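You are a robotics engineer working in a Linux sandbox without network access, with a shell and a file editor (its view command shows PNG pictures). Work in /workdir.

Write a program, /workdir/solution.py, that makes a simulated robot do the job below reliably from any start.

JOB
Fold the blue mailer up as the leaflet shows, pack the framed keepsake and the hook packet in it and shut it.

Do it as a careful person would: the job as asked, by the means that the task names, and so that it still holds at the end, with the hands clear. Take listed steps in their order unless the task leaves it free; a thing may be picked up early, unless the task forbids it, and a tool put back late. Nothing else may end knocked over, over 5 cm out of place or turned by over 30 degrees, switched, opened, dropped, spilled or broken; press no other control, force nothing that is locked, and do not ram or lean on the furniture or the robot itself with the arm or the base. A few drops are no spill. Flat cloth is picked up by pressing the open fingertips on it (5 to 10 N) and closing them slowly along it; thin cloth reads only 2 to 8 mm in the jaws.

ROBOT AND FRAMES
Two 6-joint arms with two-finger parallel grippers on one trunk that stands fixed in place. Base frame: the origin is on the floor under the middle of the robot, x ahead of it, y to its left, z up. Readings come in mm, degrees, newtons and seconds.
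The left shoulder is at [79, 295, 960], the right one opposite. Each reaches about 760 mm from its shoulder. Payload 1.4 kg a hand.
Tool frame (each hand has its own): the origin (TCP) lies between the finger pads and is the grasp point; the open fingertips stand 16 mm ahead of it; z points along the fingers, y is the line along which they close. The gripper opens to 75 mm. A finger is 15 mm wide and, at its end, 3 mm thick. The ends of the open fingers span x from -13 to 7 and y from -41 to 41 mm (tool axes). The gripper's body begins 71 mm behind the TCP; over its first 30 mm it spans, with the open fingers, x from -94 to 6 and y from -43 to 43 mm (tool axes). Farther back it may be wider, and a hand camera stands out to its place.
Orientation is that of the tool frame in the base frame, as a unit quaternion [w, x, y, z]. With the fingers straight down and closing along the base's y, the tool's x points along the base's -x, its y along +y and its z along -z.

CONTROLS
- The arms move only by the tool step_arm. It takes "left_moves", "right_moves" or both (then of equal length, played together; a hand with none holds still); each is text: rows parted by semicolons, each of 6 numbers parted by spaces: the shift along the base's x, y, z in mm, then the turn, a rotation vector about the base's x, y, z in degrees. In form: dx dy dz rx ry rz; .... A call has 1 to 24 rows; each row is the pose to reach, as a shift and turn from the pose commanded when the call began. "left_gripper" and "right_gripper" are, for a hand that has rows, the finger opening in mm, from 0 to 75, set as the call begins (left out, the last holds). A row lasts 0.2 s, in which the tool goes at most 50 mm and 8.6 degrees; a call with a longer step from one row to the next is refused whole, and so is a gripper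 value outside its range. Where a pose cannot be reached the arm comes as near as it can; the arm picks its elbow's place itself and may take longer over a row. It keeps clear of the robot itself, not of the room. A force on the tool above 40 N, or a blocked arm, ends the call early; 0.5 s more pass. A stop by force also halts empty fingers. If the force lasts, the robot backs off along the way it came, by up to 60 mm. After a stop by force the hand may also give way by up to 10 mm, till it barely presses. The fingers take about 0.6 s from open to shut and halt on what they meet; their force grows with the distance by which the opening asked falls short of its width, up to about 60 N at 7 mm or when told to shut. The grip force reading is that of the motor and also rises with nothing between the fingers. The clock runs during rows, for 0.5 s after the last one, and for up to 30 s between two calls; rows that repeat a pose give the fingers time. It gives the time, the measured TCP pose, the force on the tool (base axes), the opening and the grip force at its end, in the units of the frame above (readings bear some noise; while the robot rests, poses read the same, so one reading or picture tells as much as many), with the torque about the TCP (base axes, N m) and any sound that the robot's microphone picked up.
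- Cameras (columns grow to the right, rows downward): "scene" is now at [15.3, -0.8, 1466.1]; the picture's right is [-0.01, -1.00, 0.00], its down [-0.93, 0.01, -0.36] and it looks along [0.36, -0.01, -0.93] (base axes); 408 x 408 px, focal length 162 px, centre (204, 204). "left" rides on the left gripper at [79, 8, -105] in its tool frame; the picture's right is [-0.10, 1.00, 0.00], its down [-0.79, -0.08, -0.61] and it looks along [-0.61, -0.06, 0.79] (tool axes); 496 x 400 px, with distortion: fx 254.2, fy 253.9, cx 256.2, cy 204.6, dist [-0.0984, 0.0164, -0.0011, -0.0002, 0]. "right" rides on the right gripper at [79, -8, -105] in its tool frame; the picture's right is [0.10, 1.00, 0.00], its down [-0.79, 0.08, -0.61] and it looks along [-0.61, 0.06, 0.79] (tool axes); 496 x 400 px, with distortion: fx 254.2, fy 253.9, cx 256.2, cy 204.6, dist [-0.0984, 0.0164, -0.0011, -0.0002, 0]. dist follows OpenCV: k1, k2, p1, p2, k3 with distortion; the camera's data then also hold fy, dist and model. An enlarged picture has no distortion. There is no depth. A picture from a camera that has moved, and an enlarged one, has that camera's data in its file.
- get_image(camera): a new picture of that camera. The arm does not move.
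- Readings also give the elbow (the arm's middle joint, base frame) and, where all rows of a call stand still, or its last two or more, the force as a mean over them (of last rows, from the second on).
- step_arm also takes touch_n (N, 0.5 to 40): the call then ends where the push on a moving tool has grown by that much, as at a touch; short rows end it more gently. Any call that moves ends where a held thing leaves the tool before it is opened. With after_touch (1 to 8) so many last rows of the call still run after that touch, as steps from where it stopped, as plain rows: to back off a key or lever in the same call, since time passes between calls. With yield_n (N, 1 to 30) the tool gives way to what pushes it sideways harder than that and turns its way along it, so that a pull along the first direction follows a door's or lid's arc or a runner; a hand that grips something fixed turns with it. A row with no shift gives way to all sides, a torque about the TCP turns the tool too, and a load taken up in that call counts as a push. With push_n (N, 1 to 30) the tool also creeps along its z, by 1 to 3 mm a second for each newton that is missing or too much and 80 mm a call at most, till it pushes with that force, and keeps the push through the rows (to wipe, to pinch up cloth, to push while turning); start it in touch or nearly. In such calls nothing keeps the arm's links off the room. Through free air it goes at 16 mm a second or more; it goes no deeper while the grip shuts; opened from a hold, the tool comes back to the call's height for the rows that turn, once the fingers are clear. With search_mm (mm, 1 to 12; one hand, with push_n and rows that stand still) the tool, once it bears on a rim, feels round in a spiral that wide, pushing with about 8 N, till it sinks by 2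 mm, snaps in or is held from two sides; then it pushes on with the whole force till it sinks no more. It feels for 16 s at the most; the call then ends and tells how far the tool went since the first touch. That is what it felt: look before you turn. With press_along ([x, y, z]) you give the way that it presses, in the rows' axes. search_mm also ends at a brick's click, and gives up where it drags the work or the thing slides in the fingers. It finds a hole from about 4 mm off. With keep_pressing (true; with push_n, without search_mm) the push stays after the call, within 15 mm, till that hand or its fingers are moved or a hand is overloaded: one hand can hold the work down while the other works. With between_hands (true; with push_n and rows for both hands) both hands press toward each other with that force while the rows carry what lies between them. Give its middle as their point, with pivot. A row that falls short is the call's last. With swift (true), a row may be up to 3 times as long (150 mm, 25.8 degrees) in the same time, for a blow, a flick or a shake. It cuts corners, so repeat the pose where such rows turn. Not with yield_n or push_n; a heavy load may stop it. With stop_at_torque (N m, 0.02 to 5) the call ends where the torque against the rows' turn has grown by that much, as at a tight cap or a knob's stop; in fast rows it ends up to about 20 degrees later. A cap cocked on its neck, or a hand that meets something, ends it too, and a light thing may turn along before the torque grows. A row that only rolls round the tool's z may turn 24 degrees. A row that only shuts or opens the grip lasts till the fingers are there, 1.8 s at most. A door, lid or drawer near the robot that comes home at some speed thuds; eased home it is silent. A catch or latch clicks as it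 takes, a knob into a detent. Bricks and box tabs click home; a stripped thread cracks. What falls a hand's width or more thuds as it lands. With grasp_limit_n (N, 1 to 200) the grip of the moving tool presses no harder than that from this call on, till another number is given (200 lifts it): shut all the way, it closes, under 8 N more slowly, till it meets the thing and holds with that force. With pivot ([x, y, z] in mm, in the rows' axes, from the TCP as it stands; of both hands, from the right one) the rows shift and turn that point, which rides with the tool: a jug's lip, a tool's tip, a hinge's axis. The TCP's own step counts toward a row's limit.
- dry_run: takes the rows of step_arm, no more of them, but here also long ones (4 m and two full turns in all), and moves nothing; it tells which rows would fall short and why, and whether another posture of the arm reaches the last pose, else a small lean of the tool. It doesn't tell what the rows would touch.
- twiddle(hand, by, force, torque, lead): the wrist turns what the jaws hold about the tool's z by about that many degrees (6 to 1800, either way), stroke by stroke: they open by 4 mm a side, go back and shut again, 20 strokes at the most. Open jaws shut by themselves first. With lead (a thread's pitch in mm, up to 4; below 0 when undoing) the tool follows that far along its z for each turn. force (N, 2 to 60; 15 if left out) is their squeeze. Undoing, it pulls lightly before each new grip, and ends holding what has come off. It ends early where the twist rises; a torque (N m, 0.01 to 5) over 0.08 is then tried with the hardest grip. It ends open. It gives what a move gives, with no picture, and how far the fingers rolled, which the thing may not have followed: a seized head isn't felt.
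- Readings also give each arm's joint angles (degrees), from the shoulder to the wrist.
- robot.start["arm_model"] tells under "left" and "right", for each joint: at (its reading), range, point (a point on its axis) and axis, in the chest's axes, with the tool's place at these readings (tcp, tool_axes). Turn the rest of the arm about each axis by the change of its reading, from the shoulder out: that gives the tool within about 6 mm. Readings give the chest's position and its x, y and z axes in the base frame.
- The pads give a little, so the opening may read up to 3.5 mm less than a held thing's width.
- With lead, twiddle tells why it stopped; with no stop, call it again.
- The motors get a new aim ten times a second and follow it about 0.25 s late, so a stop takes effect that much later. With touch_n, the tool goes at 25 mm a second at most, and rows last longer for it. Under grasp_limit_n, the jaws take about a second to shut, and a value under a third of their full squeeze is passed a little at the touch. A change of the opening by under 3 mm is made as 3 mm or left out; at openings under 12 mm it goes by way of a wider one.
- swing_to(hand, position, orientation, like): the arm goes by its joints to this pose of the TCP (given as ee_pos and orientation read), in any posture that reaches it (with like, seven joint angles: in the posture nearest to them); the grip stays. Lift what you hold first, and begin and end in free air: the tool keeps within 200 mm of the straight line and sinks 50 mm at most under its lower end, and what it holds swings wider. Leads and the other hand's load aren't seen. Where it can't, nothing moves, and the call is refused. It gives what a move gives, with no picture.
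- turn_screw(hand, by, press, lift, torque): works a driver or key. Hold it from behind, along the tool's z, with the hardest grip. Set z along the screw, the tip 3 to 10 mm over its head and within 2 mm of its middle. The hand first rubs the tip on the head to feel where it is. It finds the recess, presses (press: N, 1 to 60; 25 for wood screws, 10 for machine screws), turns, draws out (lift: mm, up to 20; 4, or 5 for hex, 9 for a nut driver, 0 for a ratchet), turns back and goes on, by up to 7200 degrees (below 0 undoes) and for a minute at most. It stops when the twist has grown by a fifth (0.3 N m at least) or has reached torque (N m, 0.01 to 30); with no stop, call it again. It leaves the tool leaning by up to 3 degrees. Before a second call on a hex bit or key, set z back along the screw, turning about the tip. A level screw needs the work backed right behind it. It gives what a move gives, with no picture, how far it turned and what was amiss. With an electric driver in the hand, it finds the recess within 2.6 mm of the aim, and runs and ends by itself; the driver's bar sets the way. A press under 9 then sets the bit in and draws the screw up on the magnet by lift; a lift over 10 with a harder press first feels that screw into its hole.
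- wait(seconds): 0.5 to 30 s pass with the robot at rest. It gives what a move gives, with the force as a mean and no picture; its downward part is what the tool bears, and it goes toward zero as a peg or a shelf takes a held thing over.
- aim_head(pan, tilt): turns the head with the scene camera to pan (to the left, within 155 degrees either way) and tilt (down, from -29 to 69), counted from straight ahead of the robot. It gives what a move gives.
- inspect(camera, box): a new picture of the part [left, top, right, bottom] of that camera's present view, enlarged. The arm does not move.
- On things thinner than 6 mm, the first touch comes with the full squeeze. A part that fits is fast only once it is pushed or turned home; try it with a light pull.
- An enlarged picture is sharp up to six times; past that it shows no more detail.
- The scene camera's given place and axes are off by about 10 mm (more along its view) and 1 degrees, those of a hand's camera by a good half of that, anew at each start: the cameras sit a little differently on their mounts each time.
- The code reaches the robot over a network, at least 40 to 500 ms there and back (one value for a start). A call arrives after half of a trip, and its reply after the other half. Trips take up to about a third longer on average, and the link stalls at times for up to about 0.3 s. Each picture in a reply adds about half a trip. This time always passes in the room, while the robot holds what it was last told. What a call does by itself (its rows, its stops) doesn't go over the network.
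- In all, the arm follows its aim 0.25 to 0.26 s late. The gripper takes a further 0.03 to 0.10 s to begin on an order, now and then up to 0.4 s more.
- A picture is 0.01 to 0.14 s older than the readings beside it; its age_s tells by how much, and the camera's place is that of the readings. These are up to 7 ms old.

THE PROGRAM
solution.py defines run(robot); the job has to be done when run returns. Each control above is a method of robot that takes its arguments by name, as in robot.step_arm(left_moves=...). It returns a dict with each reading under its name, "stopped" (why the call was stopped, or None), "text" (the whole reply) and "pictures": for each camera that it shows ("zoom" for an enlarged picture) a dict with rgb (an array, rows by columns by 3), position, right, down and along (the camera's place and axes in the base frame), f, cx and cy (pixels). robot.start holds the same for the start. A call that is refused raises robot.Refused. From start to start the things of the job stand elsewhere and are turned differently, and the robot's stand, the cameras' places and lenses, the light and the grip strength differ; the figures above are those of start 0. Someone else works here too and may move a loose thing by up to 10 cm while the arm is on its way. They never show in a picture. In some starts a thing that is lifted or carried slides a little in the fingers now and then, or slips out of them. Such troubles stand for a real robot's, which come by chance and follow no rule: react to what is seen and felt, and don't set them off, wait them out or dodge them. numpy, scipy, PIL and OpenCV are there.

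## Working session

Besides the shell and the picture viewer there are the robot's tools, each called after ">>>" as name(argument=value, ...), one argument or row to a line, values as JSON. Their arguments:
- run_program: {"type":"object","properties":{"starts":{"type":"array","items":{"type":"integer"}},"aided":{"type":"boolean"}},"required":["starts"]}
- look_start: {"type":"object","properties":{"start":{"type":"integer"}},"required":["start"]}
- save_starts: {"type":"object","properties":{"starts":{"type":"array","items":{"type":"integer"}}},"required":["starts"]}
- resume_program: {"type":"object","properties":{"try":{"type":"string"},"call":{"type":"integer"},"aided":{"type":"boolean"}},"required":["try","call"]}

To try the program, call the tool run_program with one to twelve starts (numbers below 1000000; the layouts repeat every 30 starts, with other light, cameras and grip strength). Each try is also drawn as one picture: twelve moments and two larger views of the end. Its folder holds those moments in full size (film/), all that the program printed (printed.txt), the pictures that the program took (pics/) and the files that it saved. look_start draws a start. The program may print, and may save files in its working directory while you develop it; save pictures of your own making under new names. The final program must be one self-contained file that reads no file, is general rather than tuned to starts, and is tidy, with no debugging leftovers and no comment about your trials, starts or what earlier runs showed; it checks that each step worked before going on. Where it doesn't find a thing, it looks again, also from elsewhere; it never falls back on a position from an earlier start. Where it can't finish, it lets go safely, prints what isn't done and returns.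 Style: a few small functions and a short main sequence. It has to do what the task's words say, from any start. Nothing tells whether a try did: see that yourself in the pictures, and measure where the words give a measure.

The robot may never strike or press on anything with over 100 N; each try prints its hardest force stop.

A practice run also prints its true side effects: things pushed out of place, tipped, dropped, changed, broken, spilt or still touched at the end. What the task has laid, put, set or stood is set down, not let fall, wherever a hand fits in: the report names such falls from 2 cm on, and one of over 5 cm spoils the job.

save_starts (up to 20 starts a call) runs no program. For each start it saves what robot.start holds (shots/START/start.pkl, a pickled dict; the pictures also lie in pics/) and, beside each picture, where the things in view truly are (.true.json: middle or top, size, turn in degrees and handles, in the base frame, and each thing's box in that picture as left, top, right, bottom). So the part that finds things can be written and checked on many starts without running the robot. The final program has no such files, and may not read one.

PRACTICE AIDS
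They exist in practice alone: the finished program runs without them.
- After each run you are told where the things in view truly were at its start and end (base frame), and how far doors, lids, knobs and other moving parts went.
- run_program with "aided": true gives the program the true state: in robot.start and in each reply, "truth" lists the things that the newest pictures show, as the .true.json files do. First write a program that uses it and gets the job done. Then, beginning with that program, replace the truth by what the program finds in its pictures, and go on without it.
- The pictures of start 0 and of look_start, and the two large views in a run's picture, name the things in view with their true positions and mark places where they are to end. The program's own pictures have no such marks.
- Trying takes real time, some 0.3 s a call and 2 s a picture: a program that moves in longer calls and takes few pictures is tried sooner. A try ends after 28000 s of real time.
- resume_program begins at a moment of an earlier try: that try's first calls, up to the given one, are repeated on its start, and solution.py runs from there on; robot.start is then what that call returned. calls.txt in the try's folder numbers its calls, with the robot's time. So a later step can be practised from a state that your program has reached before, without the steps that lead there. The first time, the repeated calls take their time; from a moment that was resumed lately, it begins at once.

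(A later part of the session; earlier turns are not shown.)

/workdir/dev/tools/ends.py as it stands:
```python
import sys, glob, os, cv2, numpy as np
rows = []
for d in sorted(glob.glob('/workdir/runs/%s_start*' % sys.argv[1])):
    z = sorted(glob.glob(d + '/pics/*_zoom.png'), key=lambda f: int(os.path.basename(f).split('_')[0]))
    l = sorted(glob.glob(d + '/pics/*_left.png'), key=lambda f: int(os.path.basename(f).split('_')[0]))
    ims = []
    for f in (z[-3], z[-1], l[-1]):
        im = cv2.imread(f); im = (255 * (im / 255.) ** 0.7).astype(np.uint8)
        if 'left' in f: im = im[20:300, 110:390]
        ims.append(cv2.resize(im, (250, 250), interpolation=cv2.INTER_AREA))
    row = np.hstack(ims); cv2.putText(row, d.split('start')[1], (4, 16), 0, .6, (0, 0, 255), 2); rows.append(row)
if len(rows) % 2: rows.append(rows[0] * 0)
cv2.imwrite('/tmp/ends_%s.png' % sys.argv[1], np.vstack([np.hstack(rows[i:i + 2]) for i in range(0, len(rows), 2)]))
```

>>> run_program(
  starts=[310,311,312,313,314,315,316,317,318,319],
)

```text
start 310: the program ran to its end; ended at 1498 s after 605 calls; force stops 0; side effects: none; picture: runs/087_start310/film.png
truly, at the start (base frame, mm): blue mailer middle [389.0, 60.0, 741.0], turned -93.0 degrees; framed keepsake middle [585.0, -194.0, 754.0], turned -82.0 degrees; blue mailer inside top [393.0, 60.0, 743.0], turned -93.0 degrees; hook packet middle [480.0, -201.0, 754.0], turned -91.0 degrees; blue mailer right inner wall middle [377.0, -141.0, 741.0], turned to 0.0 degrees (shut 90.0, open 0.0); blue mailer right wall top middle [379.0, -107.0, 741.0], turned to 0.0 degrees (shut 90.0, open 0.0); blue mailer right outer wall middle [381.0, -74.0, 741.0], turned to 0.0 degrees (shut 90.0, open 0.0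); blue mailer right front ear middle [291.0, -62.0, 741.0], turned to -0.0 degrees (shut 90.0, open 0.0); blue mailer right back ear middle [472.0, -72.0, 741.0], turned to 0.0 degrees (shut 90.0, open 0.0); goods board middle [540.0, -197.0, 743.0], turned -86.0 degrees; blue mailer left inner wall middle [401.0, 261.0, 741.0], turned to 0.0 degrees (shut 90.0, open 0.0); blue mailer left wall top middle [399.0, 228.0, 741.0], turned to 0.0 degrees (shut 90.0, open 0.0); blue mailer right lid wing middle [566.0, -65.0, 741.0], turned to 0.0 degrees (shut 90.0, open 0.0); blue mailer front wall middle [298.0, 66.0, 741.0], turned to 0.0 degrees (shut 90.0, open 0.0); blue mailer left front ear middle [306.0, 193.0, 741.0], turned to -0.0 degrees (shut 90.0, open 0.0); blue mailer left outer wall middle [397.0, 194.0, 741.0], turned to 0.0 degrees (shut 90.0, open 0.0)
truly, at the end (base frame, mm): blue mailer left wall top middle [400.0, 171.0, 802.0], turned to 91.9 degrees (shut 90.0, open 0.0); blue mailer left outer wall middle [400.0, 174.0, 772.0], turned to 89.6 degrees (shut 90.0, open 0.0); blue mailer left inner wall middle [400.0, 167.0, 772.0], turned to 87.4 degrees (shut 90.0, open 0.0); blue mailer left lid wing middle [400.0, 161.0, 778.0], turned to 94.3 degrees (shut 90.0, open 0.0); goods board middle [540.0, -197.0, 743.0], turned -86.0 degrees
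truly, parts that move: blue mailer right inner wall turns from 90 (shut) to 0 (open) degrees: 0 at the start, 0 to 112.3 on the way, 90.3 at the end; blue mailer right wall top turns from 90 (shut) to 0 (open) degrees: 0 at the start, 0 to 98.7 on the way, 89 at the end; blue mailer right outer wall turns from 90 (shut) to 0 (open) degrees: 0 at the start, 0 to 90.4 on the way, 89.5 at the end; blue mailer right front ear turns from 90 (shut) to 0 (open) degrees: -0 at the start, -27.9 to 144 on the way, 89.5 at the end; blue mailer right back ear turns from 90 (shut) to 0 (open) degrees: 0 at the start, -17.6 to 147.1 on the way, 89.5 at the end; blue mailer left inner wall turns from 90 (shut) to 0 (open) degrees: 0 at the start, 0 to 107.8 on the way, 87.4 at the end; blue mailer left wall top turns from 90 (shut) to 0 (open) degrees: 0 at the start, 0 to 99.6 on the way, 91.9 at the end; blue mailer right lid wing turns from 90 (shut) to 0 (open) degrees: 0 at the start, 0 to 160.3 on the way, 95.7 at the end
Trying again: the framed keepsake slipped out of the fingers

start 311: the program ran to its end; ended at 1702 s after 632 calls; force stops 0; side effects: none; picture: runs/087_start311/film.png
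truly, at the start (base frame, mm): blue mailer middle [321.0, 7.0, 741.0], turned -100.0 degrees; framed keepsake middle [424.0, -310.0, 754.0], turned -73.0 degrees; blue mailer inside top [324.0, 6.0, 743.0], turned -100.0 degrees; hook packet middle [322.0, -334.0, 754.0], turned -82.0 degrees; blue mailer front wall middle [230.0, 23.0, 741.0], turned to 0.0 degrees (shut 90.0, open 0.0); blue mailer left front ear middle [253.0, 148.0, 741.0], turned to -0.0 degrees (shut 90.0, open 0.0); blue mailer right front ear middle [209.0, -103.0, 741.0], turned to -0.0 degrees (shut 90.0, open 0.0); blue mailer left outer wall middle [344.0, 139.0, 741.0], turned to 0.0 degrees (shut 90.0, open 0.0); blue mailer back wall middle [411.0, -9.0, 741.0], turned to -0.0 degrees (shut 90.0, open 0.0); blue mailer right outer wall middle [298.0, -125.0, 741.0], turned to 0.0 degrees (shut 90.0, open 0.0); goods board middle [381.0, -320.0, 743.0], turned -77.0 degrees; blue mailer left wall top middle [349.0, 173.0, 741.0], turned to 0.0 degrees (shut 90.0, open 0.0); blue mailer right wall top middle [292.0, -158.0, 741.0], turned to 0.0 degrees (shut 90.0, open 0.0); blue mailer left back ear middle [432.0, 117.0, 741.0], turned to 0.0 degrees (shut 90.0, open 0.0); blue mailer right back ear middle [388.0, -134.0, 741.0], turned to 0.0 degrees (shut 90.0, open 0.0); blue mailer left inner wall middle [355.0, 205.0, 741.0], turned to 0.0 degrees (shut 90.0, open 0.0)
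truly, at the end (base frame, mm): goods board middle [381.0, -320.0, 743.0], turned -77.0 degrees; blue mailer left wall top middle [394.0, 169.0, 802.0], turned to 92.6 degrees (shut 90.0, open 0.0); blue mailer left outer wall middle [394.0, 173.0, 772.0], turned to 89.6 degrees (shut 90.0, open 0.0); blue mailer left inner wall middle [394.0, 165.0, 772.0], turned to 86.8 degrees (shut 90.0, open 0.0); blue mailer left lid wing middle [395.0, 159.0, 778.0], turned to 94.5 degrees (shut 90.0, open 0.0)
truly, parts that move: blue mailer front wall turns from 90 (shut) to 0 (open) degrees: 0 at the start, 0 to 146.8 on the way, 89.4 at the end; blue mailer left front ear turns from 90 (shut) to 0 (open) degrees: -0 at the start, -27.9 to 147.7 on the way, 89.5 at the end; blue mailer right front ear turns from 90 (shut) to 0 (open) degrees: -0 at the start, -27.9 to 144.2 on the way, 89.5 at the end; blue mailer left outer wall turns from 90 (shut) to 0 (open) degrees: 0 at the start, 0 to 90.4 on the way, 89.6 at the end; blue mailer back wall turns from 90 (shut) to 0 (open) degrees: -0 at the start, -0.2 to 144.3 on the way, 90.7 at the end; blue mailer right outer wall turns from 90 (shut) to 0 (open) degrees: 0 at the start, 0 to 90.5 on the way, 89.5 at the end; blue mailer left wall top turns from 90 (shut) to 0 (open) degrees: 0 at the start, 0 to 99.4 on the way, 92.6 at the end; blue mailer right wall top turns from 90 (shut) to 0 (open) degrees: 0 at the start, 0 to 99 on the way, 90.5 at the end

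start 312: the program ran to its end; ended at 1748 s after 767 calls; force stops 0; side effects: none; picture: runs/087_start312/film.png
truly, at the start (base frame, mm): blue mailer middle [490.0, 263.0, 741.0], turned -101.0 degrees; framed keepsake middle [572.0, -207.0, 754.0], turned -130.0 degrees; blue mailer inside top [494.0, 263.0, 743.0], turned -101.0 degrees; hook packet middle [496.0, -135.0, 754.0], turned -139.0 degrees; blue mailer left front ear middle [424.0, 405.0, 741.0], turned to -0.0 degrees (shut 90.0, open 0.0); blue mailer front wall middle [400.0, 280.0, 741.0], turned to 0.0 degrees (shut 90.0, open 0.0); goods board middle [540.0, -176.0, 743.0], turned -134.0 degrees; blue mailer left wall top middle [521.0, 428.0, 741.0], turned to 0.0 degrees (shut 90.0, open 0.0); blue mailer left inner wall middle [527.0, 461.0, 741.0], turned to 0.0 degrees (shut 90.0, open 0.0); blue mailer left outer wall middle [514.0, 395.0, 741.0], turned to 0.0 degrees (shut 90.0, open 0.0)
truly, at the end (base frame, mm): blue mailer middle [450.0, 66.0, 741.0], turned -95.0 degrees; blue mailer left wall top middle [458.0, 166.0, 803.0], turned to 89.8 degrees (shut 90.0, open 0.0); blue mailer left outer wall middle [458.0, 170.0, 772.0], turned to 89.5 degrees (shut 90.0, open 0.0); blue mailer left inner wall middle [458.0, 163.0, 773.0], turned to 89.6 degrees (shut 90.0, open 0.0); blue mailer left lid wing middle [458.0, 158.0, 778.0], turned to 90.1 degrees (shut 90.0, open 0.0); goods board middle [540.0, -176.0, 743.0], turned -134.0 degrees
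truly, parts that move: blue mailer left front ear turns from 90 (shut) to 0 (open) degrees: -0 at the start, -18.7 to 147.3 on the way, 89.5 at the end; blue mailer front wall turns from 90 (shut) to 0 (open) degrees: 0 at the start, 0 to 143.1 on the way, 89.4 at the end; blue mailer left wall top turns from 90 (shut) to 0 (open) degrees: 0 at the start, 0 to 99.7 on the way, 89.8 at the end; blue mailer left inner wall turns from 90 (shut) to 0 (open) degrees: 0 at the start, 0 to 110.9 on the way, 89.6 at the end; blue mailer left outer wall turns from 90 (shut) to 0 (open) degrees: 0 at the start, 0 to 90.4 on the way, 89.5 at the end; blue mailer right front ear turns from 90 (shut) to 0 (open) degrees: -0 at the start, -18.7 to 141.5 on the way, 89.5 at the end; blue mailer left back ear turns from 90 (shut) to 0 (open) degrees: 0 at the start, -6.2 to 142.9 on the way, 89.5 at the end; blue mailer back wall turns from 90 (shut) to 0 (open) degrees: -0 at the start, -1.4 to 143.6 on the way, 90.7 at the end

start 313: the program ran to its end; ended at 1134 s after 486 calls; force stops 0; side effects: none; picture: runs/087_start313/film.png
truly, at the start (base frame, mm): blue mailer middle [402.0, 137.0, 741.0], turned -71.0 degrees; framed keepsake middle [450.0, -352.0, 754.0], turned -137.0 degrees; blue mailer inside top [406.0, 138.0, 743.0], turned -71.0 degrees; hook packet middle [385.0, -270.0, 754.0], turned -146.0 degrees; blue mailer front wall middle [316.0, 107.0, 741.0], turned to 0.0 degrees (shut 90.0, open 0.0); blue mailer left front ear middle [275.0, 228.0, 741.0], turned to -0.0 degrees (shut 90.0, open 0.0); blue mailer right front ear middle [358.0, -13.0, 741.0], turned to -0.0 degrees (shut 90.0, open 0.0); blue mailer left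 outer wall middle [359.0, 263.0, 741.0], turned to 0.0 degrees (shut 90.0, open 0.0); blue mailer right outer wall middle [446.0, 10.0, 741.0], turned to 0.0 degrees (shut 90.0, open 0.0); blue mailer left wall top middle [348.0, 295.0, 741.0], turned to 0.0 degrees (shut 90.0, open 0.0); blue mailer back wall middle [490.0, 167.0, 741.0], turned to -0.0 degrees (shut 90.0, open 0.0); blue mailer right wall top middle [457.0, -22.0, 741.0], turned to 0.0 degrees (shut 90.0, open 0.0); blue mailer left inner wall middle [337.0, 327.0, 741.0], turned to 0.0 degrees (shut 90.0, open 0.0); blue mailer left back ear middle [447.0, 287.0, 741.0], turned to 0.0 degrees (shut 90.0, open 0.0); blue mailer right back ear middle [530.0, 46.0, 741.0], turned to 0.0 degrees (shut 90.0, open 0.0); blue mailer right inner wall middle [468.0, -53.0, 741.0], turned to 0.0 degrees (shut 90.0, open 0.0)
truly, at the end (base frame, mm): blue mailer middle [400.0, 109.0, 741.0], turned -89.0 degrees; framed keepsake middle [450.0, -352.0, 754.0], turned -137.0 degrees; blue mailer inside top [404.0, 109.0, 743.0], turned -89.0 degrees; hook packet middle [385.0, -270.0, 754.0], turned -146.0 degrees; goods board middle [422.0, -317.0, 743.0], turned -141.0 degrees; blue mailer left wall top middle [398.0, 248.0, 793.0], turned to 56.3 degrees (shut 90.0, open 0.0); blue mailer left inner wall middle [398.0, 219.0, 807.0], turned to 50.7 degrees (shut 90.0, open 0.0); blue mailer left outer wall middle [398.0, 231.0, 766.0], turned to 51.9 degrees (shut 90.0, open 0.0); blue mailer left lid wing middle [460.0, 224.0, 864.0], turned to -1.5 degrees (shut 90.0, open 0.0); blue mailer left front ear middle [363.0, 209.0, 772.0], turned to 87.9 degrees (shut 90.0, open 0.0); blue mailer left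 back ear middle [433.0, 210.0, 772.0], turned to 88.0 degrees (shut 90.0, open 0.0); blue mailer front wall middle [338.0, 107.0, 772.0], turned to 88.2 degrees (shut 90.0, open 0.0); blue mailer tuck flap middle [459.0, 110.0, 949.0], turned to 0.2 degrees (shut 90.0, open 0.0); blue mailer lid middle [462.0, 110.0, 862.0], turned to 4.0 degrees (shut 90.0, open 0.0)
truly, parts that move: blue mailer front wall turns from 90 (shut) to 0 (open) degrees: 0 at the start, 0 to 143.7 on the way, 88.2 at the end; blue mailer left front ear turns from 90 (shut) to 0 (open) degrees: -0 at the start, -20.5 to 148.4 on the way, 87.9 at the end; blue mailer right front ear turns from 90 (shut) to 0 (open) degrees: -0 at the start, -20.5 to 143.3 on the way, 89.5 at the end; blue mailer left outer wall turns from 90 (shut) to 0 (open) degrees: 0 at the start, 0 to 90.4 on the way, 51.9 at the end; blue mailer right outer wall turns from 90 (shut) to 0 (open) degrees: 0 at the start, 0 to 90.4 on the way, 89.6 at the end; blue mailer left wall top turns from 90 (shut) to 0 (open) degrees: 0 at the start, 0 to 99.6 on the way, 56.3 at the end; blue mailer back wall turns from 90 (shut) to 0 (open) degrees: -0 at the start, -0.9 to 144.7 on the way, 87.8 at the end; blue mailer right wall top turns from 90 (shut) to 0 (open) degrees: 0 at the start, -0.1 to 98.3 on the way, 80.4 at the end
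The job is not done; it failed at: locking the left wall

start 314: the program ran to its end; ended at 1463 s after 671 calls; force stops 0; side effects: none; picture: runs/087_start314/film.png
truly, at the start (base frame, mm): blue mailer middle [458.0, 122.0, 741.0], turned -127.0 degrees; framed keepsake middle [475.0, -233.0, 754.0], turned 18.0 degrees; blue mailer inside top [462.0, 120.0, 743.0], turned -127.0 degrees; hook packet middle [500.0, -334.0, 754.0], turned 9.0 degrees; blue mailer left front ear middle [463.0, 278.0, 741.0], turned to -0.0 degrees (shut 90.0, open 0.0); blue mailer front wall middle [385.0, 178.0, 741.0], turned to 0.0 degrees (shut 90.0, open 0.0); goods board middle [486.0, -276.0, 743.0], turned 14.0 degrees; blue mailer left outer wall middle [539.0, 229.0, 741.0], turned to 0.0 degrees (shut 90.0, open 0.0); blue mailer left inner wall middle [580.0, 282.0, 741.0], turned to 0.0 degrees (shut 90.0, open 0.0)
truly, at the end (base frame, mm): goods board middle [486.0, -276.0, 743.0], turned 14.0 degrees; blue mailer left wall top middle [393.0, 164.0, 802.0], turned to 91.8 degrees (shut 90.0, open 0.0); blue mailer left outer wall middle [393.0, 168.0, 772.0], turned to 89.6 degrees (shut 90.0, open 0.0); blue mailer left inner wall middle [393.0, 161.0, 772.0], turned to 87.5 degrees (shut 90.0, open 0.0); blue mailer left lid wing middle [394.0, 155.0, 778.0], turned to 93.7 degrees (shut 90.0, open 0.0)
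truly, parts that move: blue mailer left front ear turns from 90 (shut) to 0 (open) degrees: -0 at the start, -27.9 to 148.7 on the way, 89.5 at the end; blue mailer front wall turns from 90 (shut) to 0 (open) degrees: 0 at the start, 0 to 146.8 on the way, 89.5 at the end; blue mailer left outer wall turns from 90 (shut) to 0 (open) degrees: 0 at the start, 0 to 90.4 on the way, 89.6 at the end; blue mailer left inner wall turns from 90 (shut) to 0 (open) degrees: 0 at the start, 0 to 108.3 on the way, 87.5 at the end; blue mailer left back ear turns from 90 (shut) to 0 (open) degrees: 0 at the start, -18.7 to 146.1 on the way, 89.5 at the end; blue mailer back wall turns from 90 (shut) to 0 (open) degrees: -0 at the start, -0.1 to 144.2 on the way, 90.7 at the end; blue mailer left lid wing turns from 90 (shut) to 0 (open) degrees: 0 at the start, 0 to 156.8 on the way, 93.7 at the end; blue mailer lid turns from 90 (shut) to 0 (open) degrees: -0 at the start, -13.3 to 91.5 on the way, 91.5 at the end

start 315: the program ran to its end; ended at 1432 s after 655 calls; force stops 0; side effects: none; picture: runs/087_start315/film.png
truly, at the start (base frame, mm): blue mailer middle [454.0, 266.0, 741.0], turned -107.0 degrees; framed keepsake middle [494.0, -202.0, 754.0], turned 147.0 degrees; blue mailer inside top [458.0, 265.0, 743.0], turned -107.0 degrees; hook packet middle [558.0, -119.0, 754.0], turned 138.0 degrees; blue mailer left front ear middle [406.0, 415.0, 741.0], turned to -0.0 degrees (shut 90.0, open 0.0); blue mailer front wall middle [367.0, 294.0, 741.0], turned to 0.0 degrees (shut 90.0, open 0.0); blue mailer left wall top middle [505.0, 427.0, 741.0], turned to 0.0 degrees (shut 90.0, open 0.0); blue mailer left outer wall middle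 [495.0, 394.0, 741.0], turned to 0.0 degrees (shut 90.0, open 0.0); blue mailer left inner wall middle [515.0, 458.0, 741.0], turned to 0.0 degrees (shut 90.0, open 0.0); goods board middle [521.0, -166.0, 743.0], turned 143.0 degrees
truly, at the end (base frame, mm): blue mailer middle [396.0, 73.0, 741.0], turned -88.0 degrees; blue mailer left wall top middle [393.0, 173.0, 802.0], turned to 91.6 degrees (shut 90.0, open 0.0); blue mailer left outer wall middle [392.0, 177.0, 772.0], turned to 89.6 degrees (shut 90.0, open 0.0); blue mailer left inner wall middle [393.0, 169.0, 772.0], turned to 87.7 degrees (shut 90.0, open 0.0); blue mailer left lid wing middle [393.0, 163.0, 778.0], turned to 94.9 degrees (shut 90.0, open 0.0)
truly, parts that move: blue mailer left front ear turns from 90 (shut) to 0 (open) degrees: -0 at the start, -40.9 to 149.4 on the way, 89.5 at the end; blue mailer front wall turns from 90 (shut) to 0 (open) degrees: 0 at the start, 0 to 150.1 on the way, 89.3 at the end; blue mailer left wall top turns from 90 (shut) to 0 (open) degrees: 0 at the start, 0 to 99.4 on the way, 91.6 at the end; blue mailer left outer wall turns from 90 (shut) to 0 (open) degrees: 0 at the start, 0 to 90.4 on the way, 89.6 at the end; blue mailer left inner wall turns from 90 (shut) to 0 (open) degrees: 0 at the start, 0 to 108.2 on the way, 87.7 at the end; blue mailer right front ear turns from 90 (shut) to 0 (open) degrees: -0 at the start, -40.9 to 143.3 on the way, 89.5 at the end; blue mailer left back ear turns from 90 (shut) to 0 (open) degrees: 0 at the start, -7.4 to 151.4 on the way, 89.5 at the end; blue mailer back wall turns from 90 (shut) to 0 (open) degrees: -0 at the start, -0.1 to 144.1 on the way, 90.7 at the end
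Trying again: the fingers did not get down beside the hook packet

start 316: the program ran to its end; ended at 1518 s after 675 calls; force stops 0; side effects: none; picture: runs/087_start316/film.png
truly, at the start (base frame, mm): blue mailer middle [424.0, 219.0, 741.0], turned -85.0 degrees; framed keepsake middle [601.0, -134.0, 754.0], turned 19.0 degrees; blue mailer inside top [428.0, 220.0, 743.0], turned -85.0 degrees; hook packet middle [629.0, -235.0, 754.0], turned 10.0 degrees; blue mailer front wall middle [333.0, 212.0, 741.0], turned to 0.0 degrees (shut 90.0, open 0.0); blue mailer left front ear middle [324.0, 339.0, 741.0], turned to -0.0 degrees (shut 90.0, open 0.0); blue mailer right front ear middle [344.0, 85.0, 741.0], turned to -0.0 degrees (shut 90.0, open 0.0); blue mailer left outer wall middle [414.0, 353.0, 741.0], turned to 0.0 degrees (shut 90.0, open 0.0); blue mailer right outer wall middle [435.0, 86.0, 741.0], turned to 0.0 degrees (shut 90.0, open 0.0); blue mailer left wall top middle [411.0, 387.0, 741.0], turned to 0.0 degrees (shut 90.0, open 0.0); blue mailer back wall middle [516.0, 227.0, 741.0], turned to -0.0 degrees (shut 90.0, open 0.0); blue mailer right wall top middle [438.0, 52.0, 741.0], turned to 0.0 degrees (shut 90.0, open 0.0); blue mailer left inner wall middle [408.0, 420.0, 741.0], turned to 0.0 degrees (shut 90.0, open 0.0); blue mailer left back ear middle [505.0, 353.0, 741.0], turned to 0.0 degrees (shut 90.0, open 0.0); blue mailer right back ear middle [525.0, 100.0, 741.0], turned to 0.0 degrees (shut 90.0, open 0.0); blue mailer right inner wall middle [440.0, 19.0, 741.0], turned to 0.0 degrees (shut 90.0, open 0.0)
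truly, at the end (base frame, mm): blue mailer left wall top middle [404.0, 153.0, 802.0], turned to 91.1 degrees (shut 90.0, open 0.0); blue mailer left outer wall middle [404.0, 156.0, 772.0], turned to 89.6 degrees (shut 90.0, open 0.0); blue mailer left inner wall middle [404.0, 149.0, 772.0], turned to 88.3 degrees (shut 90.0, open 0.0); blue mailer left lid wing middle [404.0, 142.0, 778.0], turned to 95.6 degrees (shut 90.0, open 0.0)
truly, parts that move: blue mailer front wall turns from 90 (shut) to 0 (open) degrees: 0 at the start, 0 to 144.6 on the way, 89.4 at the end; blue mailer left front ear turns from 90 (shut) to 0 (open) degrees: -0 at the start, -23 to 146.9 on the way, 89.5 at the end; blue mailer right front ear turns from 90 (shut) to 0 (open) degrees: -0 at the start, -23 to 142 on the way, 89.5 at the end; blue mailer left outer wall turns from 90 (shut) to 0 (open) degrees: 0 at the start, 0 to 90.4 on the way, 89.6 at the end; blue mailer right outer wall turns from 90 (shut) to 0 (open) degrees: 0 at the start, 0 to 90.5 on the way, 89.5 at the end; blue mailer left wall top turns from 90 (shut) to 0 (open) degrees: 0 at the start, 0 to 99.4 on the way, 91.1 at the end; blue mailer back wall turns from 90 (shut) to 0 (open) degrees: -0 at the start, -0.8 to 144.2 on the way, 90.7 at the end; blue mailer right wall top turns from 90 (shut) to 0 (open) degrees: 0 at the start, 0 to 97.7 on the way, 89 at the end

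start 317: the program ran to its end; ended at 1490 s after 619 calls; force stops 0; side effects: none; picture: runs/087_start317/film.png
truly, at the start (base frame, mm): blue mailer middle [428.0, 74.0, 741.0], turned -120.0 degrees; framed keepsake middle [484.0, -241.0, 754.0], turned 23.0 degrees; blue mailer inside top [432.0, 72.0, 743.0], turned -120.0 degrees; hook packet middle [518.0, -340.0, 754.0], turned 14.0 degrees; blue mailer left front ear middle [413.0, 230.0, 741.0], turned to -0.0 degrees (shut 90.0, open 0.0); blue mailer left inner wall middle [529.0, 248.0, 741.0], turned to 0.0 degrees (shut 90.0, open 0.0); blue mailer front wall middle [349.0, 120.0, 741.0], turned to 0.0 degrees (shut 90.0, open 0.0); blue mailer left outer wall middle [495.0, 190.0, 741.0], turned to 0.0 degrees (shut 90.0, open 0.0); goods board middle [499.0, -283.0, 743.0], turned 19.0 degrees
truly, at the end (base frame, mm): blue mailer middle [413.0, 61.0, 741.0], turned -89.0 degrees; goods board middle [499.0, -283.0, 743.0], turned 19.0 degrees; blue mailer left wall top middle [412.0, 161.0, 802.0], turned to 90.8 degrees (shut 90.0, open 0.0); blue mailer left outer wall middle [412.0, 165.0, 772.0], turned to 89.5 degrees (shut 90.0, open 0.0); blue mailer left inner wall middle [412.0, 157.0, 772.0], turned to 88.5 degrees (shut 90.0, open 0.0); blue mailer left lid wing middle [412.0, 152.0, 778.0], turned to 93.5 degrees (shut 90.0, open 0.0)
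truly, parts that move: blue mailer left front ear turns from 90 (shut) to 0 (open) degrees: -0 at the start, -26.6 to 145.8 on the way, 89.5 at the end; blue mailer left inner wall turns from 90 (shut) to 0 (open) degrees: 0 at the start, 0 to 106.8 on the way, 88.5 at the end; blue mailer front wall turns from 90 (shut) to 0 (open) degrees: 0 at the start, 0 to 145.9 on the way, 89.4 at the end; blue mailer left outer wall turns from 90 (shut) to 0 (open) degrees: 0 at the start, 0 to 90.4 on the way, 89.5 at the end; blue mailer right inner wall turns from 90 (shut) to 0 (open) degrees: 0 at the start, -0.1 to 110.7 on the way, 89 at the end; blue mailer left back ear turns from 90 (shut) to 0 (open) degrees: 0 at the start, -18.7 to 148.6 on the way, 89.5 at the end; blue mailer back wall turns from 90 (shut) to 0 (open) degrees: -0 at the start, -0 to 144.2 on the way, 90.7 at the end; blue mailer left lid wing turns from 90 (shut) to 0 (open) degrees: 0 at the start, 0 to 156.5 on the way, 93.5 at the end

start 318: the program ran to its end; ended at 1486 s after 635 calls; force stops 0; side effects: none; picture: runs/087_start318/film.png
truly, at the start (base frame, mm): blue mailer middle [458.0, 157.0, 741.0], turned -68.0 degrees; framed keepsake middle [487.0, -176.0, 754.0], turned 114.0 degrees; blue mailer inside top [462.0, 158.0, 743.0], turned -68.0 degrees; hook packet middle [586.0, -139.0, 754.0], turned 105.0 degrees; blue mailer left front ear middle [326.0, 240.0, 741.0], turned to -0.0 degrees (shut 90.0, open 0.0); blue mailer left outer wall middle [407.0, 281.0, 741.0], turned to 0.0 degrees (shut 90.0, open 0.0); blue mailer front wall middle [373.0, 122.0, 741.0], turned to 0.0 degrees (shut 90.0, open 0.0); blue mailer left wall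 top middle [394.0, 312.0, 741.0], turned to 0.0 degrees (shut 90.0, open 0.0); blue mailer left inner wall middle [382.0, 343.0, 741.0], turned to 0.0 degrees (shut 90.0, open 0.0); blue mailer left back ear middle [494.0, 309.0, 741.0], turned to 0.0 degrees (shut 90.0, open 0.0); blue mailer back wall middle [543.0, 192.0, 741.0], turned to -0.0 degrees (shut 90.0, open 0.0); blue mailer right front ear middle [422.0, 5.0, 741.0], turned to -0.0 degrees (shut 90.0, open 0.0); blue mailer right outer wall middle [509.0, 33.0, 741.0], turned to 0.0 degrees (shut 90.0, open 0.0); blue mailer left lid wing middle [584.0, 332.0, 741.0], turned to 0.0 degrees (shut 90.0, open 0.0); blue mailer lid middle [627.0, 226.0, 741.0], turned to -0.0 degrees (shut 90.0, open 0.0); blue mailer right back ear middle [590.0, 73.0, 741.0], turned to 0.0 degrees (shut 90.0, open 0.0)
truly, at the end (base frame, mm): blue mailer left wall top middle [395.0, 156.0, 803.0], turned to 89.9 degrees (shut 90.0, open 0.0); blue mailer left outer wall middle [395.0, 159.0, 772.0], turned to 89.5 degrees (shut 90.0, open 0.0); blue mailer left inner wall middle [395.0, 152.0, 773.0], turned to 89.4 degrees (shut 90.0, open 0.0); blue mailer left lid wing middle [395.0, 147.0, 778.0], turned to 91.8 degrees (shut 90.0, open 0.0)
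truly, parts that move: blue mailer left front ear turns from 90 (shut) to 0 (open) degrees: -0 at the start, -24.2 to 150.7 on the way, 89.5 at the end; blue mailer left outer wall turns from 90 (shut) to 0 (open) degrees: 0 at the start, 0 to 90.4 on the way, 89.5 at the end; blue mailer front wall turns from 90 (shut) to 0 (open) degrees: 0 at the start, 0 to 145.1 on the way, 89.3 at the end; blue mailer left wall top turns from 90 (shut) to 0 (open) degrees: 0 at the start, 0 to 99.7 on the way, 89.9 at the end; blue mailer left inner wall turns from 90 (shut) to 0 (open) degrees: 0 at the start, 0 to 109.7 on the way, 89.4 at the end; blue mailer left back ear turns from 90 (shut) to 0 (open) degrees: 0 at the start, -7.5 to 142.3 on the way, 89.5 at the end; blue mailer back wall turns from 90 (shut) to 0 (open) degrees: -0 at the start, -0 to 144.2 on the way, 90.7 at the end; blue mailer right front ear turns from 90 (shut) to 0 (open) degrees: -0 at the start, -24.2 to 143.4 on the way, 89.5 at the end

start 319: the program ran to its end; ended at 1401 s after 623 calls; force stops 0; side effects: none; picture: runs/087_start319/film.png
truly, at the start (base frame, mm): blue mailer middle [424.0, 221.0, 741.0], turned -102.0 degrees; framed keepsake middle [529.0, -169.0, 754.0], turned -71.0 degrees; blue mailer inside top [428.0, 220.0, 743.0], turned -102.0 degrees; hook packet middle [428.0, -197.0, 754.0], turned -80.0 degrees; blue mailer left front ear middle [362.0, 365.0, 741.0], turned to -0.0 degrees (shut 90.0, open 0.0); blue mailer left inner wall middle [466.0, 418.0, 741.0], turned to 0.0 degrees (shut 90.0, open 0.0); blue mailer left wall top middle [459.0, 385.0, 741.0], turned to 0.0 degrees (shut 90.0, open 0.0); blue mailer left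 outer wall middle [452.0, 352.0, 741.0], turned to 0.0 degrees (shut 90.0, open 0.0); blue mailer front wall middle [334.0, 240.0, 741.0], turned to 0.0 degrees (shut 90.0, open 0.0); goods board middle [486.0, -181.0, 743.0], turned -75.0 degrees; blue mailer left back ear middle [539.0, 326.0, 741.0], turned to 0.0 degrees (shut 90.0, open 0.0)
truly, at the end (base frame, mm): blue mailer left wall top middle [417.0, 160.0, 802.0], turned to 92.0 degrees (shut 90.0, open 0.0); blue mailer left outer wall middle [417.0, 163.0, 772.0], turned to 89.6 degrees (shut 90.0, open 0.0); blue mailer left inner wall middle [417.0, 156.0, 772.0], turned to 87.3 degrees (shut 90.0, open 0.0); blue mailer left lid wing middle [417.0, 151.0, 778.0], turned to 90.8 degrees (shut 90.0, open 0.0); goods board middle [486.0, -181.0, 743.0], turned -75.0 degrees
truly, parts that move: blue mailer left front ear turns from 90 (shut) to 0 (open) degrees: -0 at the start, -22.1 to 147.5 on the way, 89.5 at the end; blue mailer left inner wall turns from 90 (shut) to 0 (open) degrees: 0 at the start, 0 to 108 on the way, 87.3 at the end; blue mailer left wall top turns from 90 (shut) to 0 (open) degrees: 0 at the start, 0 to 99 on the way, 92 at the end; blue mailer left outer wall turns from 90 (shut) to 0 (open) degrees: 0 at the start, 0 to 90.4 on the way, 89.6 at the end; blue mailer front wall turns from 90 (shut) to 0 (open) degrees: 0 at the start, 0 to 144.3 on the way, 89.4 at the end; blue mailer left back ear turns from 90 (shut) to 0 (open) degrees: 0 at the start, -6.8 to 142.1 on the way, 89.5 at the end; blue mailer back wall turns from 90 (shut) to 0 (open) degrees: -0 at the start, -0.1 to 143.9 on the way, 90.7 at the end; blue mailer right front ear turns from 90 (shut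) to 0 (open) degrees: -0 at the start, -22.1 to 145.1 on the way, 89.5 at the end
```

```bash
cd /workdir/dev; md5sum ../solution.py bak/final_c.py; python3 tools/ends.py 087; ls -la /tmp/ends_087.png
```

```text
7a8565b1403b709b832469337bc483eb  ../solution.py
7a8565b1403b709b832469337bc483eb  bak/final_c.py
-rw-r--r-- 1 agent agent 2432632 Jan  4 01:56 /tmp/ends_087.png
```

```bash
cd /workdir/dev; cat p7*.py; cat p9*.py
```

```text
# ---------------------------------------------------------------- ears and side walls

EAR_IN = 72
LOCKED = {'outer': 90, 'rim': 85, 'inner': 95, 'front ear': 90, 'back ear': 90}


def push_ear(rig, side, wall, peak):
    """Sweep an ear round with the shut fingers, far enough past square that it stays square."""
    s, t, name = SIDES[side], 1 if wall == 'back' else -1, f'{side} {wall} ear'
    postures = {'front': [(-80, -22, 33), (-80, -14, 45), (-80, 8, 46), (-80, 17, 44)],
                'back': [(-8, 45, 6), (0, 48, 22), (0, 45, 36), (0, 33, 40)]}[wall]

    def at(angle, behind=4, outward=0, up=0):
        height = np.interp(angle, [0, 75, 145], [12, 31, 13])
        place = apply(panel_frames(np.eye(4), {**rig.angles, name: angle})[name], (t * (61.5 + height), s * 144, -behind))
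        yaw, roll, pitch = (np.interp(angle, [0, 45, 90, 140], column) for column in zip(*postures))
        return tool(rig, place + (0, s * outward, up), hand(s * yaw, -s * roll, pitch))

    first = min(rig.angles.get(name, 0), 70) - 8
    come(rig, side)
    rig.move(grip={side: 0}, pace=40, **{side: at(first, 22, 70, 80)})
    rig.move(**{side: [at(first, 22, 50, 15), at(first, 18)]})
    load = panel_frames(rig.box, {**rig.angles, name: peak})[name][:3, 2]
    rig.move(pace=10, push={side: 1.3 * load}, **{side: [at(a) for a in np.linspace(first, peak, 9)]})
    rig.call('wait', seconds=8)
    rig.move(**{side: [at(a) for a in (115, 85, 60)] + [at(60, 15, 40, 80)]})


def fold_ears(rig, side):
    hold_floor(rig, OTHER[side])
    for wall in ('back', 'front'):
        if rig.angles[f'{side} {wall} ear'] < EAR_IN:
            push_ear(rig, side, wall, 146)
    stand_back(rig, OTHER[side])


def bend_sides(rig):
    """Tip the mailer onto each side in turn, which leaves the outer walls standing off the table."""
    grasp = grab_front(rig)
    for side, s in SIDES.items():
        if rig.angles[f'{side} outer'] < 17:
            rig.move(left=[rolled(rig, 103 * s, a) @ grasp for a in (15, 30, 45)], push={'left': (0, 0, -2)})
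            rig.call('wait', seconds=5)
            rig.move(left=[rolled(rig, 103 * s, a) @ grasp for a in (30, 15, 0)])
    let_go_front(rig)


def jaws(rig, side, place, lean, finger=0.0, u=-6, pitch=22):
    """The tool pose, leaning outward, with a point between the fingertips at a place (outward, up) beside the floor."""
    s = SIDES[side]
    return tool(rig, (u, s * place[0], place[1]), hand(0, -s * lean, pitch), TIP + (0, s * finger, 0))


def square_wall(rig, side, wall):
    """Nudge a wall that has sagged outward back upright."""
    s, t = SIDES[side], 1 if wall == 'back' else -1
    R = {'front': hand(-75 * s, 30 * s, 35), 'back': hand(8 * s, -62 * s, -10)}[wall]

    def at(out, v=86, z=42):
        return tool(rig, (t * (63 + out), s * v, z), R, CORNER if wall == 'back' else TIP)

    come(rig, side)
    rig.move(grip={side: 0}, pace=30, **{side: [at(25, 200, 110), at(30, 130, 60), at(28)]})
    rig.move(pace=8, push={side: -t * rig.box[:3, 0]}, hold=2, **{side: at(1 if wall == 'back' else -3)})
    rig.move(pace=30, **{side: [at(25), at(28, 130, 60), at(25, 200, 110)]})


def on_chain(outer, bend, reach=48):
    """A point (outward, up) on the outside of the inner wall, with the outer wall and both top creases at these angles."""
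    legs = ((61.1, outer), (6.7, outer + bend), (reach, outer + 2 * bend), (-2, outer + 2 * bend + 90))
    return np.array([103.2, CARD / 2]) + sum(length * np.array([cosd(a), sind(a)]) for length, a in legs)


def roll_side(rig, side, clicks):
    """Raise an outer wall, roll the inner wall over the ears and squeeze until its tabs are in their slots."""
    def go(way, opening=None, **options):
        rig.move(grip=None if opening is None else {side: opening}, **{side: way}, **options)

    come(rig, side)
    go(jaws(rig, side, (262, 70), 45), 0, pace=40, grasp_limit_n=200)
    go([jaws(rig, side, (250, 22), 45), jaws(rig, side, (217, 18), 45)])
    go([jaws(rig, side, on_chain(a, bend), 45 + a / 5, -2) for a, bend in ((22, 0), (36, 2), (50, 4), (62, 8), (72, 14))], pace=12)
    for opening in (20, 40, 62):
        go(jaws(rig, side, on_chain(72, 14), 60, -opening / 2 - 2), opening, rows=2)
    for outer, bend, height in ((80, 24, 50), (85, 35, 48), (88, 47, 46), (90, 58, 40), (90, 70, 29)):
        lower = np.array([105 + height * cosd(outer), height])
        out, down = lower - on_chain(outer, bend)
        opening = np.hypot(out, down)
        go(jaws(rig, side, lower, np.degrees(np.arctan2(-down, out)), opening / 2), opening, pace=10, rows=3)
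    go(jaws(rig, side, (105, 22), 0, 13), 26, pace=10, rows=3, push={side: (0, 0, -3)})
    astride = jaws(rig, side, (100, 25), 0)
    for squeeze in (12, 16, 20):
        go(astride, 0, hold=6, grasp_limit_n=45)
        go(astride, 14, hold=3, grasp_limit_n=200)
        go(astride, 0, hold=6, grasp_limit_n=squeeze)
        for force in (8, 14, 19, 24):
            if rig.clicks < clicks:
                go(raised(astride, -4), push={side: (0, 0, -force)}, hold=2)
        go(astride, rows=3)
        go(astride, 20, hold=2, grasp_limit_n=200)
        if rig.clicks >= clicks:
            break
    go([jaws(rig, side, (100, 85), 0), aside(rig, side)])


def lock_side(rig, side, clicks):
    """Square the front and back walls, then roll one side wall over their ears until so many clicks have been heard."""
    hold_floor(rig, OTHER[side])
    for wall in ('back', 'front'):
        if rig.angles[wall] < 88 and side == 'right':
            square_wall(rig, side, wall)
    roll_side(rig, side, clicks)
    stand_back(rig, OTHER[side])
    if rig.clicks >= clicks:
        rig.angles.update({f'{side} {name}': angle for name, angle in LOCKED.items()}, front=89, back=90)


def press_home(rig, side):
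    """Press on the inner edge of a locked wall's top, which drives its tabs right down into their slots."""
    s = SIDES[side]
    on_top = tool(rig, (-10, 96 * s, 64), rot(y=-18) @ hand(-90 * s))
    come(rig, side, pose(p=rig.box[:3, :3] @ (-10, 130 * s, 70)) @ on_top)
    rig.move(grip={side: 0}, grasp_limit_n=200, **{side: [raised(on_top, 40), raised(on_top, 9)]})
    rig.settle(side)
    confirm(rig)
    for force in (4, 14, 22, 28):
        rig.move(push={side: (0, 0, -force)}, pace=5, rows=3, **{side: on_top})
    rig.call('wait', seconds=2)
    rig.move(rows=6, **{side: on_top})
    stand_back(rig, side)


# ---------------------------------------------------------------- the job

BLANK_PLACE, WORK_PLACE, BOX_PLACE = (385, 90), (395, 90), (400, 60)


def both(*names):
    return [f'{side} {name}' for side in SIDES for name in names]


def position(rig, ideal):
    """Bring the mailer to where both arms can work on it."""
    target, standing = best_place(rig, ideal), rig.angles['front'] > 60
    for _ in range(4):
        off = np.abs(place_of(rig.box) - place_of(target))
        if (off < ((12, 22, 4) if standing else (16, 28, 9))).all() and rig.box[0, 3] > rig.edge + 78:
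            return
        try:
            (carry if standing else slide)(rig, target)
            rig.box = target
        except Mishap as mishap:
            print('Trying again:', mishap)
            withdraw(rig)
        look(rig, {})


def achieve(rig, what, step, done, free, *outcomes, place=WORK_PLACE, tries=4):
    """Repeat a step, looking at the mailer after each go, until it is done."""
    for _ in range(tries):
        if done():
            return
        if place:
            position(rig, place)
        try:
            step(rig)
        except Mishap as mishap:
            print('Trying again:', mishap)
            withdraw(rig)
        look(rig, free() if callable(free) else free, *outcomes)
    if not done():
        raise GiveUp(what)


def folded(rig, least, *names):
    return lambda: min(rig.angles[name] for name in names) >= least


def get_ready(rig):
    """Calibrate on the blank and slide it into place; if that is far off, calibrate there again."""
    for _ in range(2):
        calibrate(rig)
        survey(rig)
        found = rig.box
        position(rig, BLANK_PLACE)
        if gap(found, rig.box)[0] < 60:
            return


def fold_walls(rig):
    def front(rig):
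        (prise_front if rig.angles['front'] < 18 else raise_front)(rig)

    ears = both('front ear', 'back ear')
    achieve(rig, 'raising the front wall', front, folded(rig, 77, 'front'), creases('front'), {'front': 25}, {'front': 84},
            place=BLANK_PLACE, tries=7)
    achieve(rig, 'raising the back wall', raise_back, folded(rig, 80, 'back'), creases('back', 'front', 'lid', *ears), {'back': 84},
            place=BLANK_PLACE)
    for side in ('right', 'left'):
        pair = [name for name in ears if side in name]
        achieve(rig, f'folding the {side} ears in', lambda rig: fold_ears(rig, side), folded(rig, EAR_IN, *pair),
                creases('back', 'front', *pair), dict.fromkeys(pair, 86))


def fold_sides(rig):
    achieve(rig, 'raising the side walls', bend_sides, folded(rig, 15, *both('outer')), creases('back', 'front', *both('outer')),
            dict.fromkeys(both('outer'), 22))
    for side in ('right', 'left'):
        chain, clicks = [f'{side} {name}' for name in ('outer', 'rim', 'inner')], rig.clicks + 2
        achieve(rig, f'locking the {side} wall', lambda rig: lock_side(rig, side, clicks), lambda: rig.clicks >= clicks,
                lambda: creases('lid') if rig.clicks >= clicks else creases('back', 'front', *chain), dict(zip(chain, (88, 60, 80))), tries=3)
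    loose = list(SIDES)

    def press_next(rig):
        press_home(rig, loose[-1])
        loose.pop()

    achieve(rig, 'pressing the side walls home', press_next, lambda: not loose, creases('lid'), tries=5)


def pack(rig):
    packed = {}

    def pack_next(rig):
        survey(rig)
        position(rig, WORK_PLACE)
        found = {name: locate(rig, name) for name in GOODS}
        packed.update({name: T for name, T in found.items() if is_packed(rig, T)})
        for name, T in found.items():
            if T is not None and not is_packed(rig, T):
                packed.pop(name, None)
                return put_in(rig, name, T, free_slot(rig, name, packed))

    achieve(rig, 'packing the goods', pack_next, lambda: len(packed) == len(GOODS), creases('lid'), place=None, tries=9)


def tuck_and_shut(rig):
    """A lid that has sprung half open has missed the box with its flap; then it has to be begun again."""
    if rig.angles['lid'] <= TUCKED:
        achieve(rig, 'opening the lid again', reopen_lid, lambda: rig.angles['lid'] < 28, {'lid': (-20, 70), 'tuck': (10, 80)},
                {'lid': 10, 'tuck': 40}, place=None)
        achieve(rig, 'creasing the tuck flap', crease_tuck, folded(rig, 50, 'tuck'), creases('lid', 'tuck'), {'tuck': 62}, place=BOX_PLACE)
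    shut_lid(rig)


def close(rig):
    survey(rig)
    for side in ('right', 'left'):
        wing = f'{side} wing'
        achieve(rig, f'folding the {wing} in', lambda rig: fold_wing(rig, side), folded(rig, 87, wing), creases('lid', 'tuck', wing),
                {wing: 93}, place=BOX_PLACE)
    achieve(rig, 'shutting the lid', tuck_and_shut, lambda: lid_is_shut(rig), {'lid': (-10, 92), 'tuck': (45, 95)}, {'lid': 90, 'tuck': 90},
            {'lid': 52, 'tuck': 55}, place=None)


def run(robot):
    rig = Rig(robot)
    try:
        get_ready(rig)
        fold_walls(rig)
        fold_sides(rig)
        pack(rig)
        close(rig)
    except (GiveUp, robot.Refused) as reason:
        print('The job is not done; it failed at:', reason)
        withdraw(rig)
```

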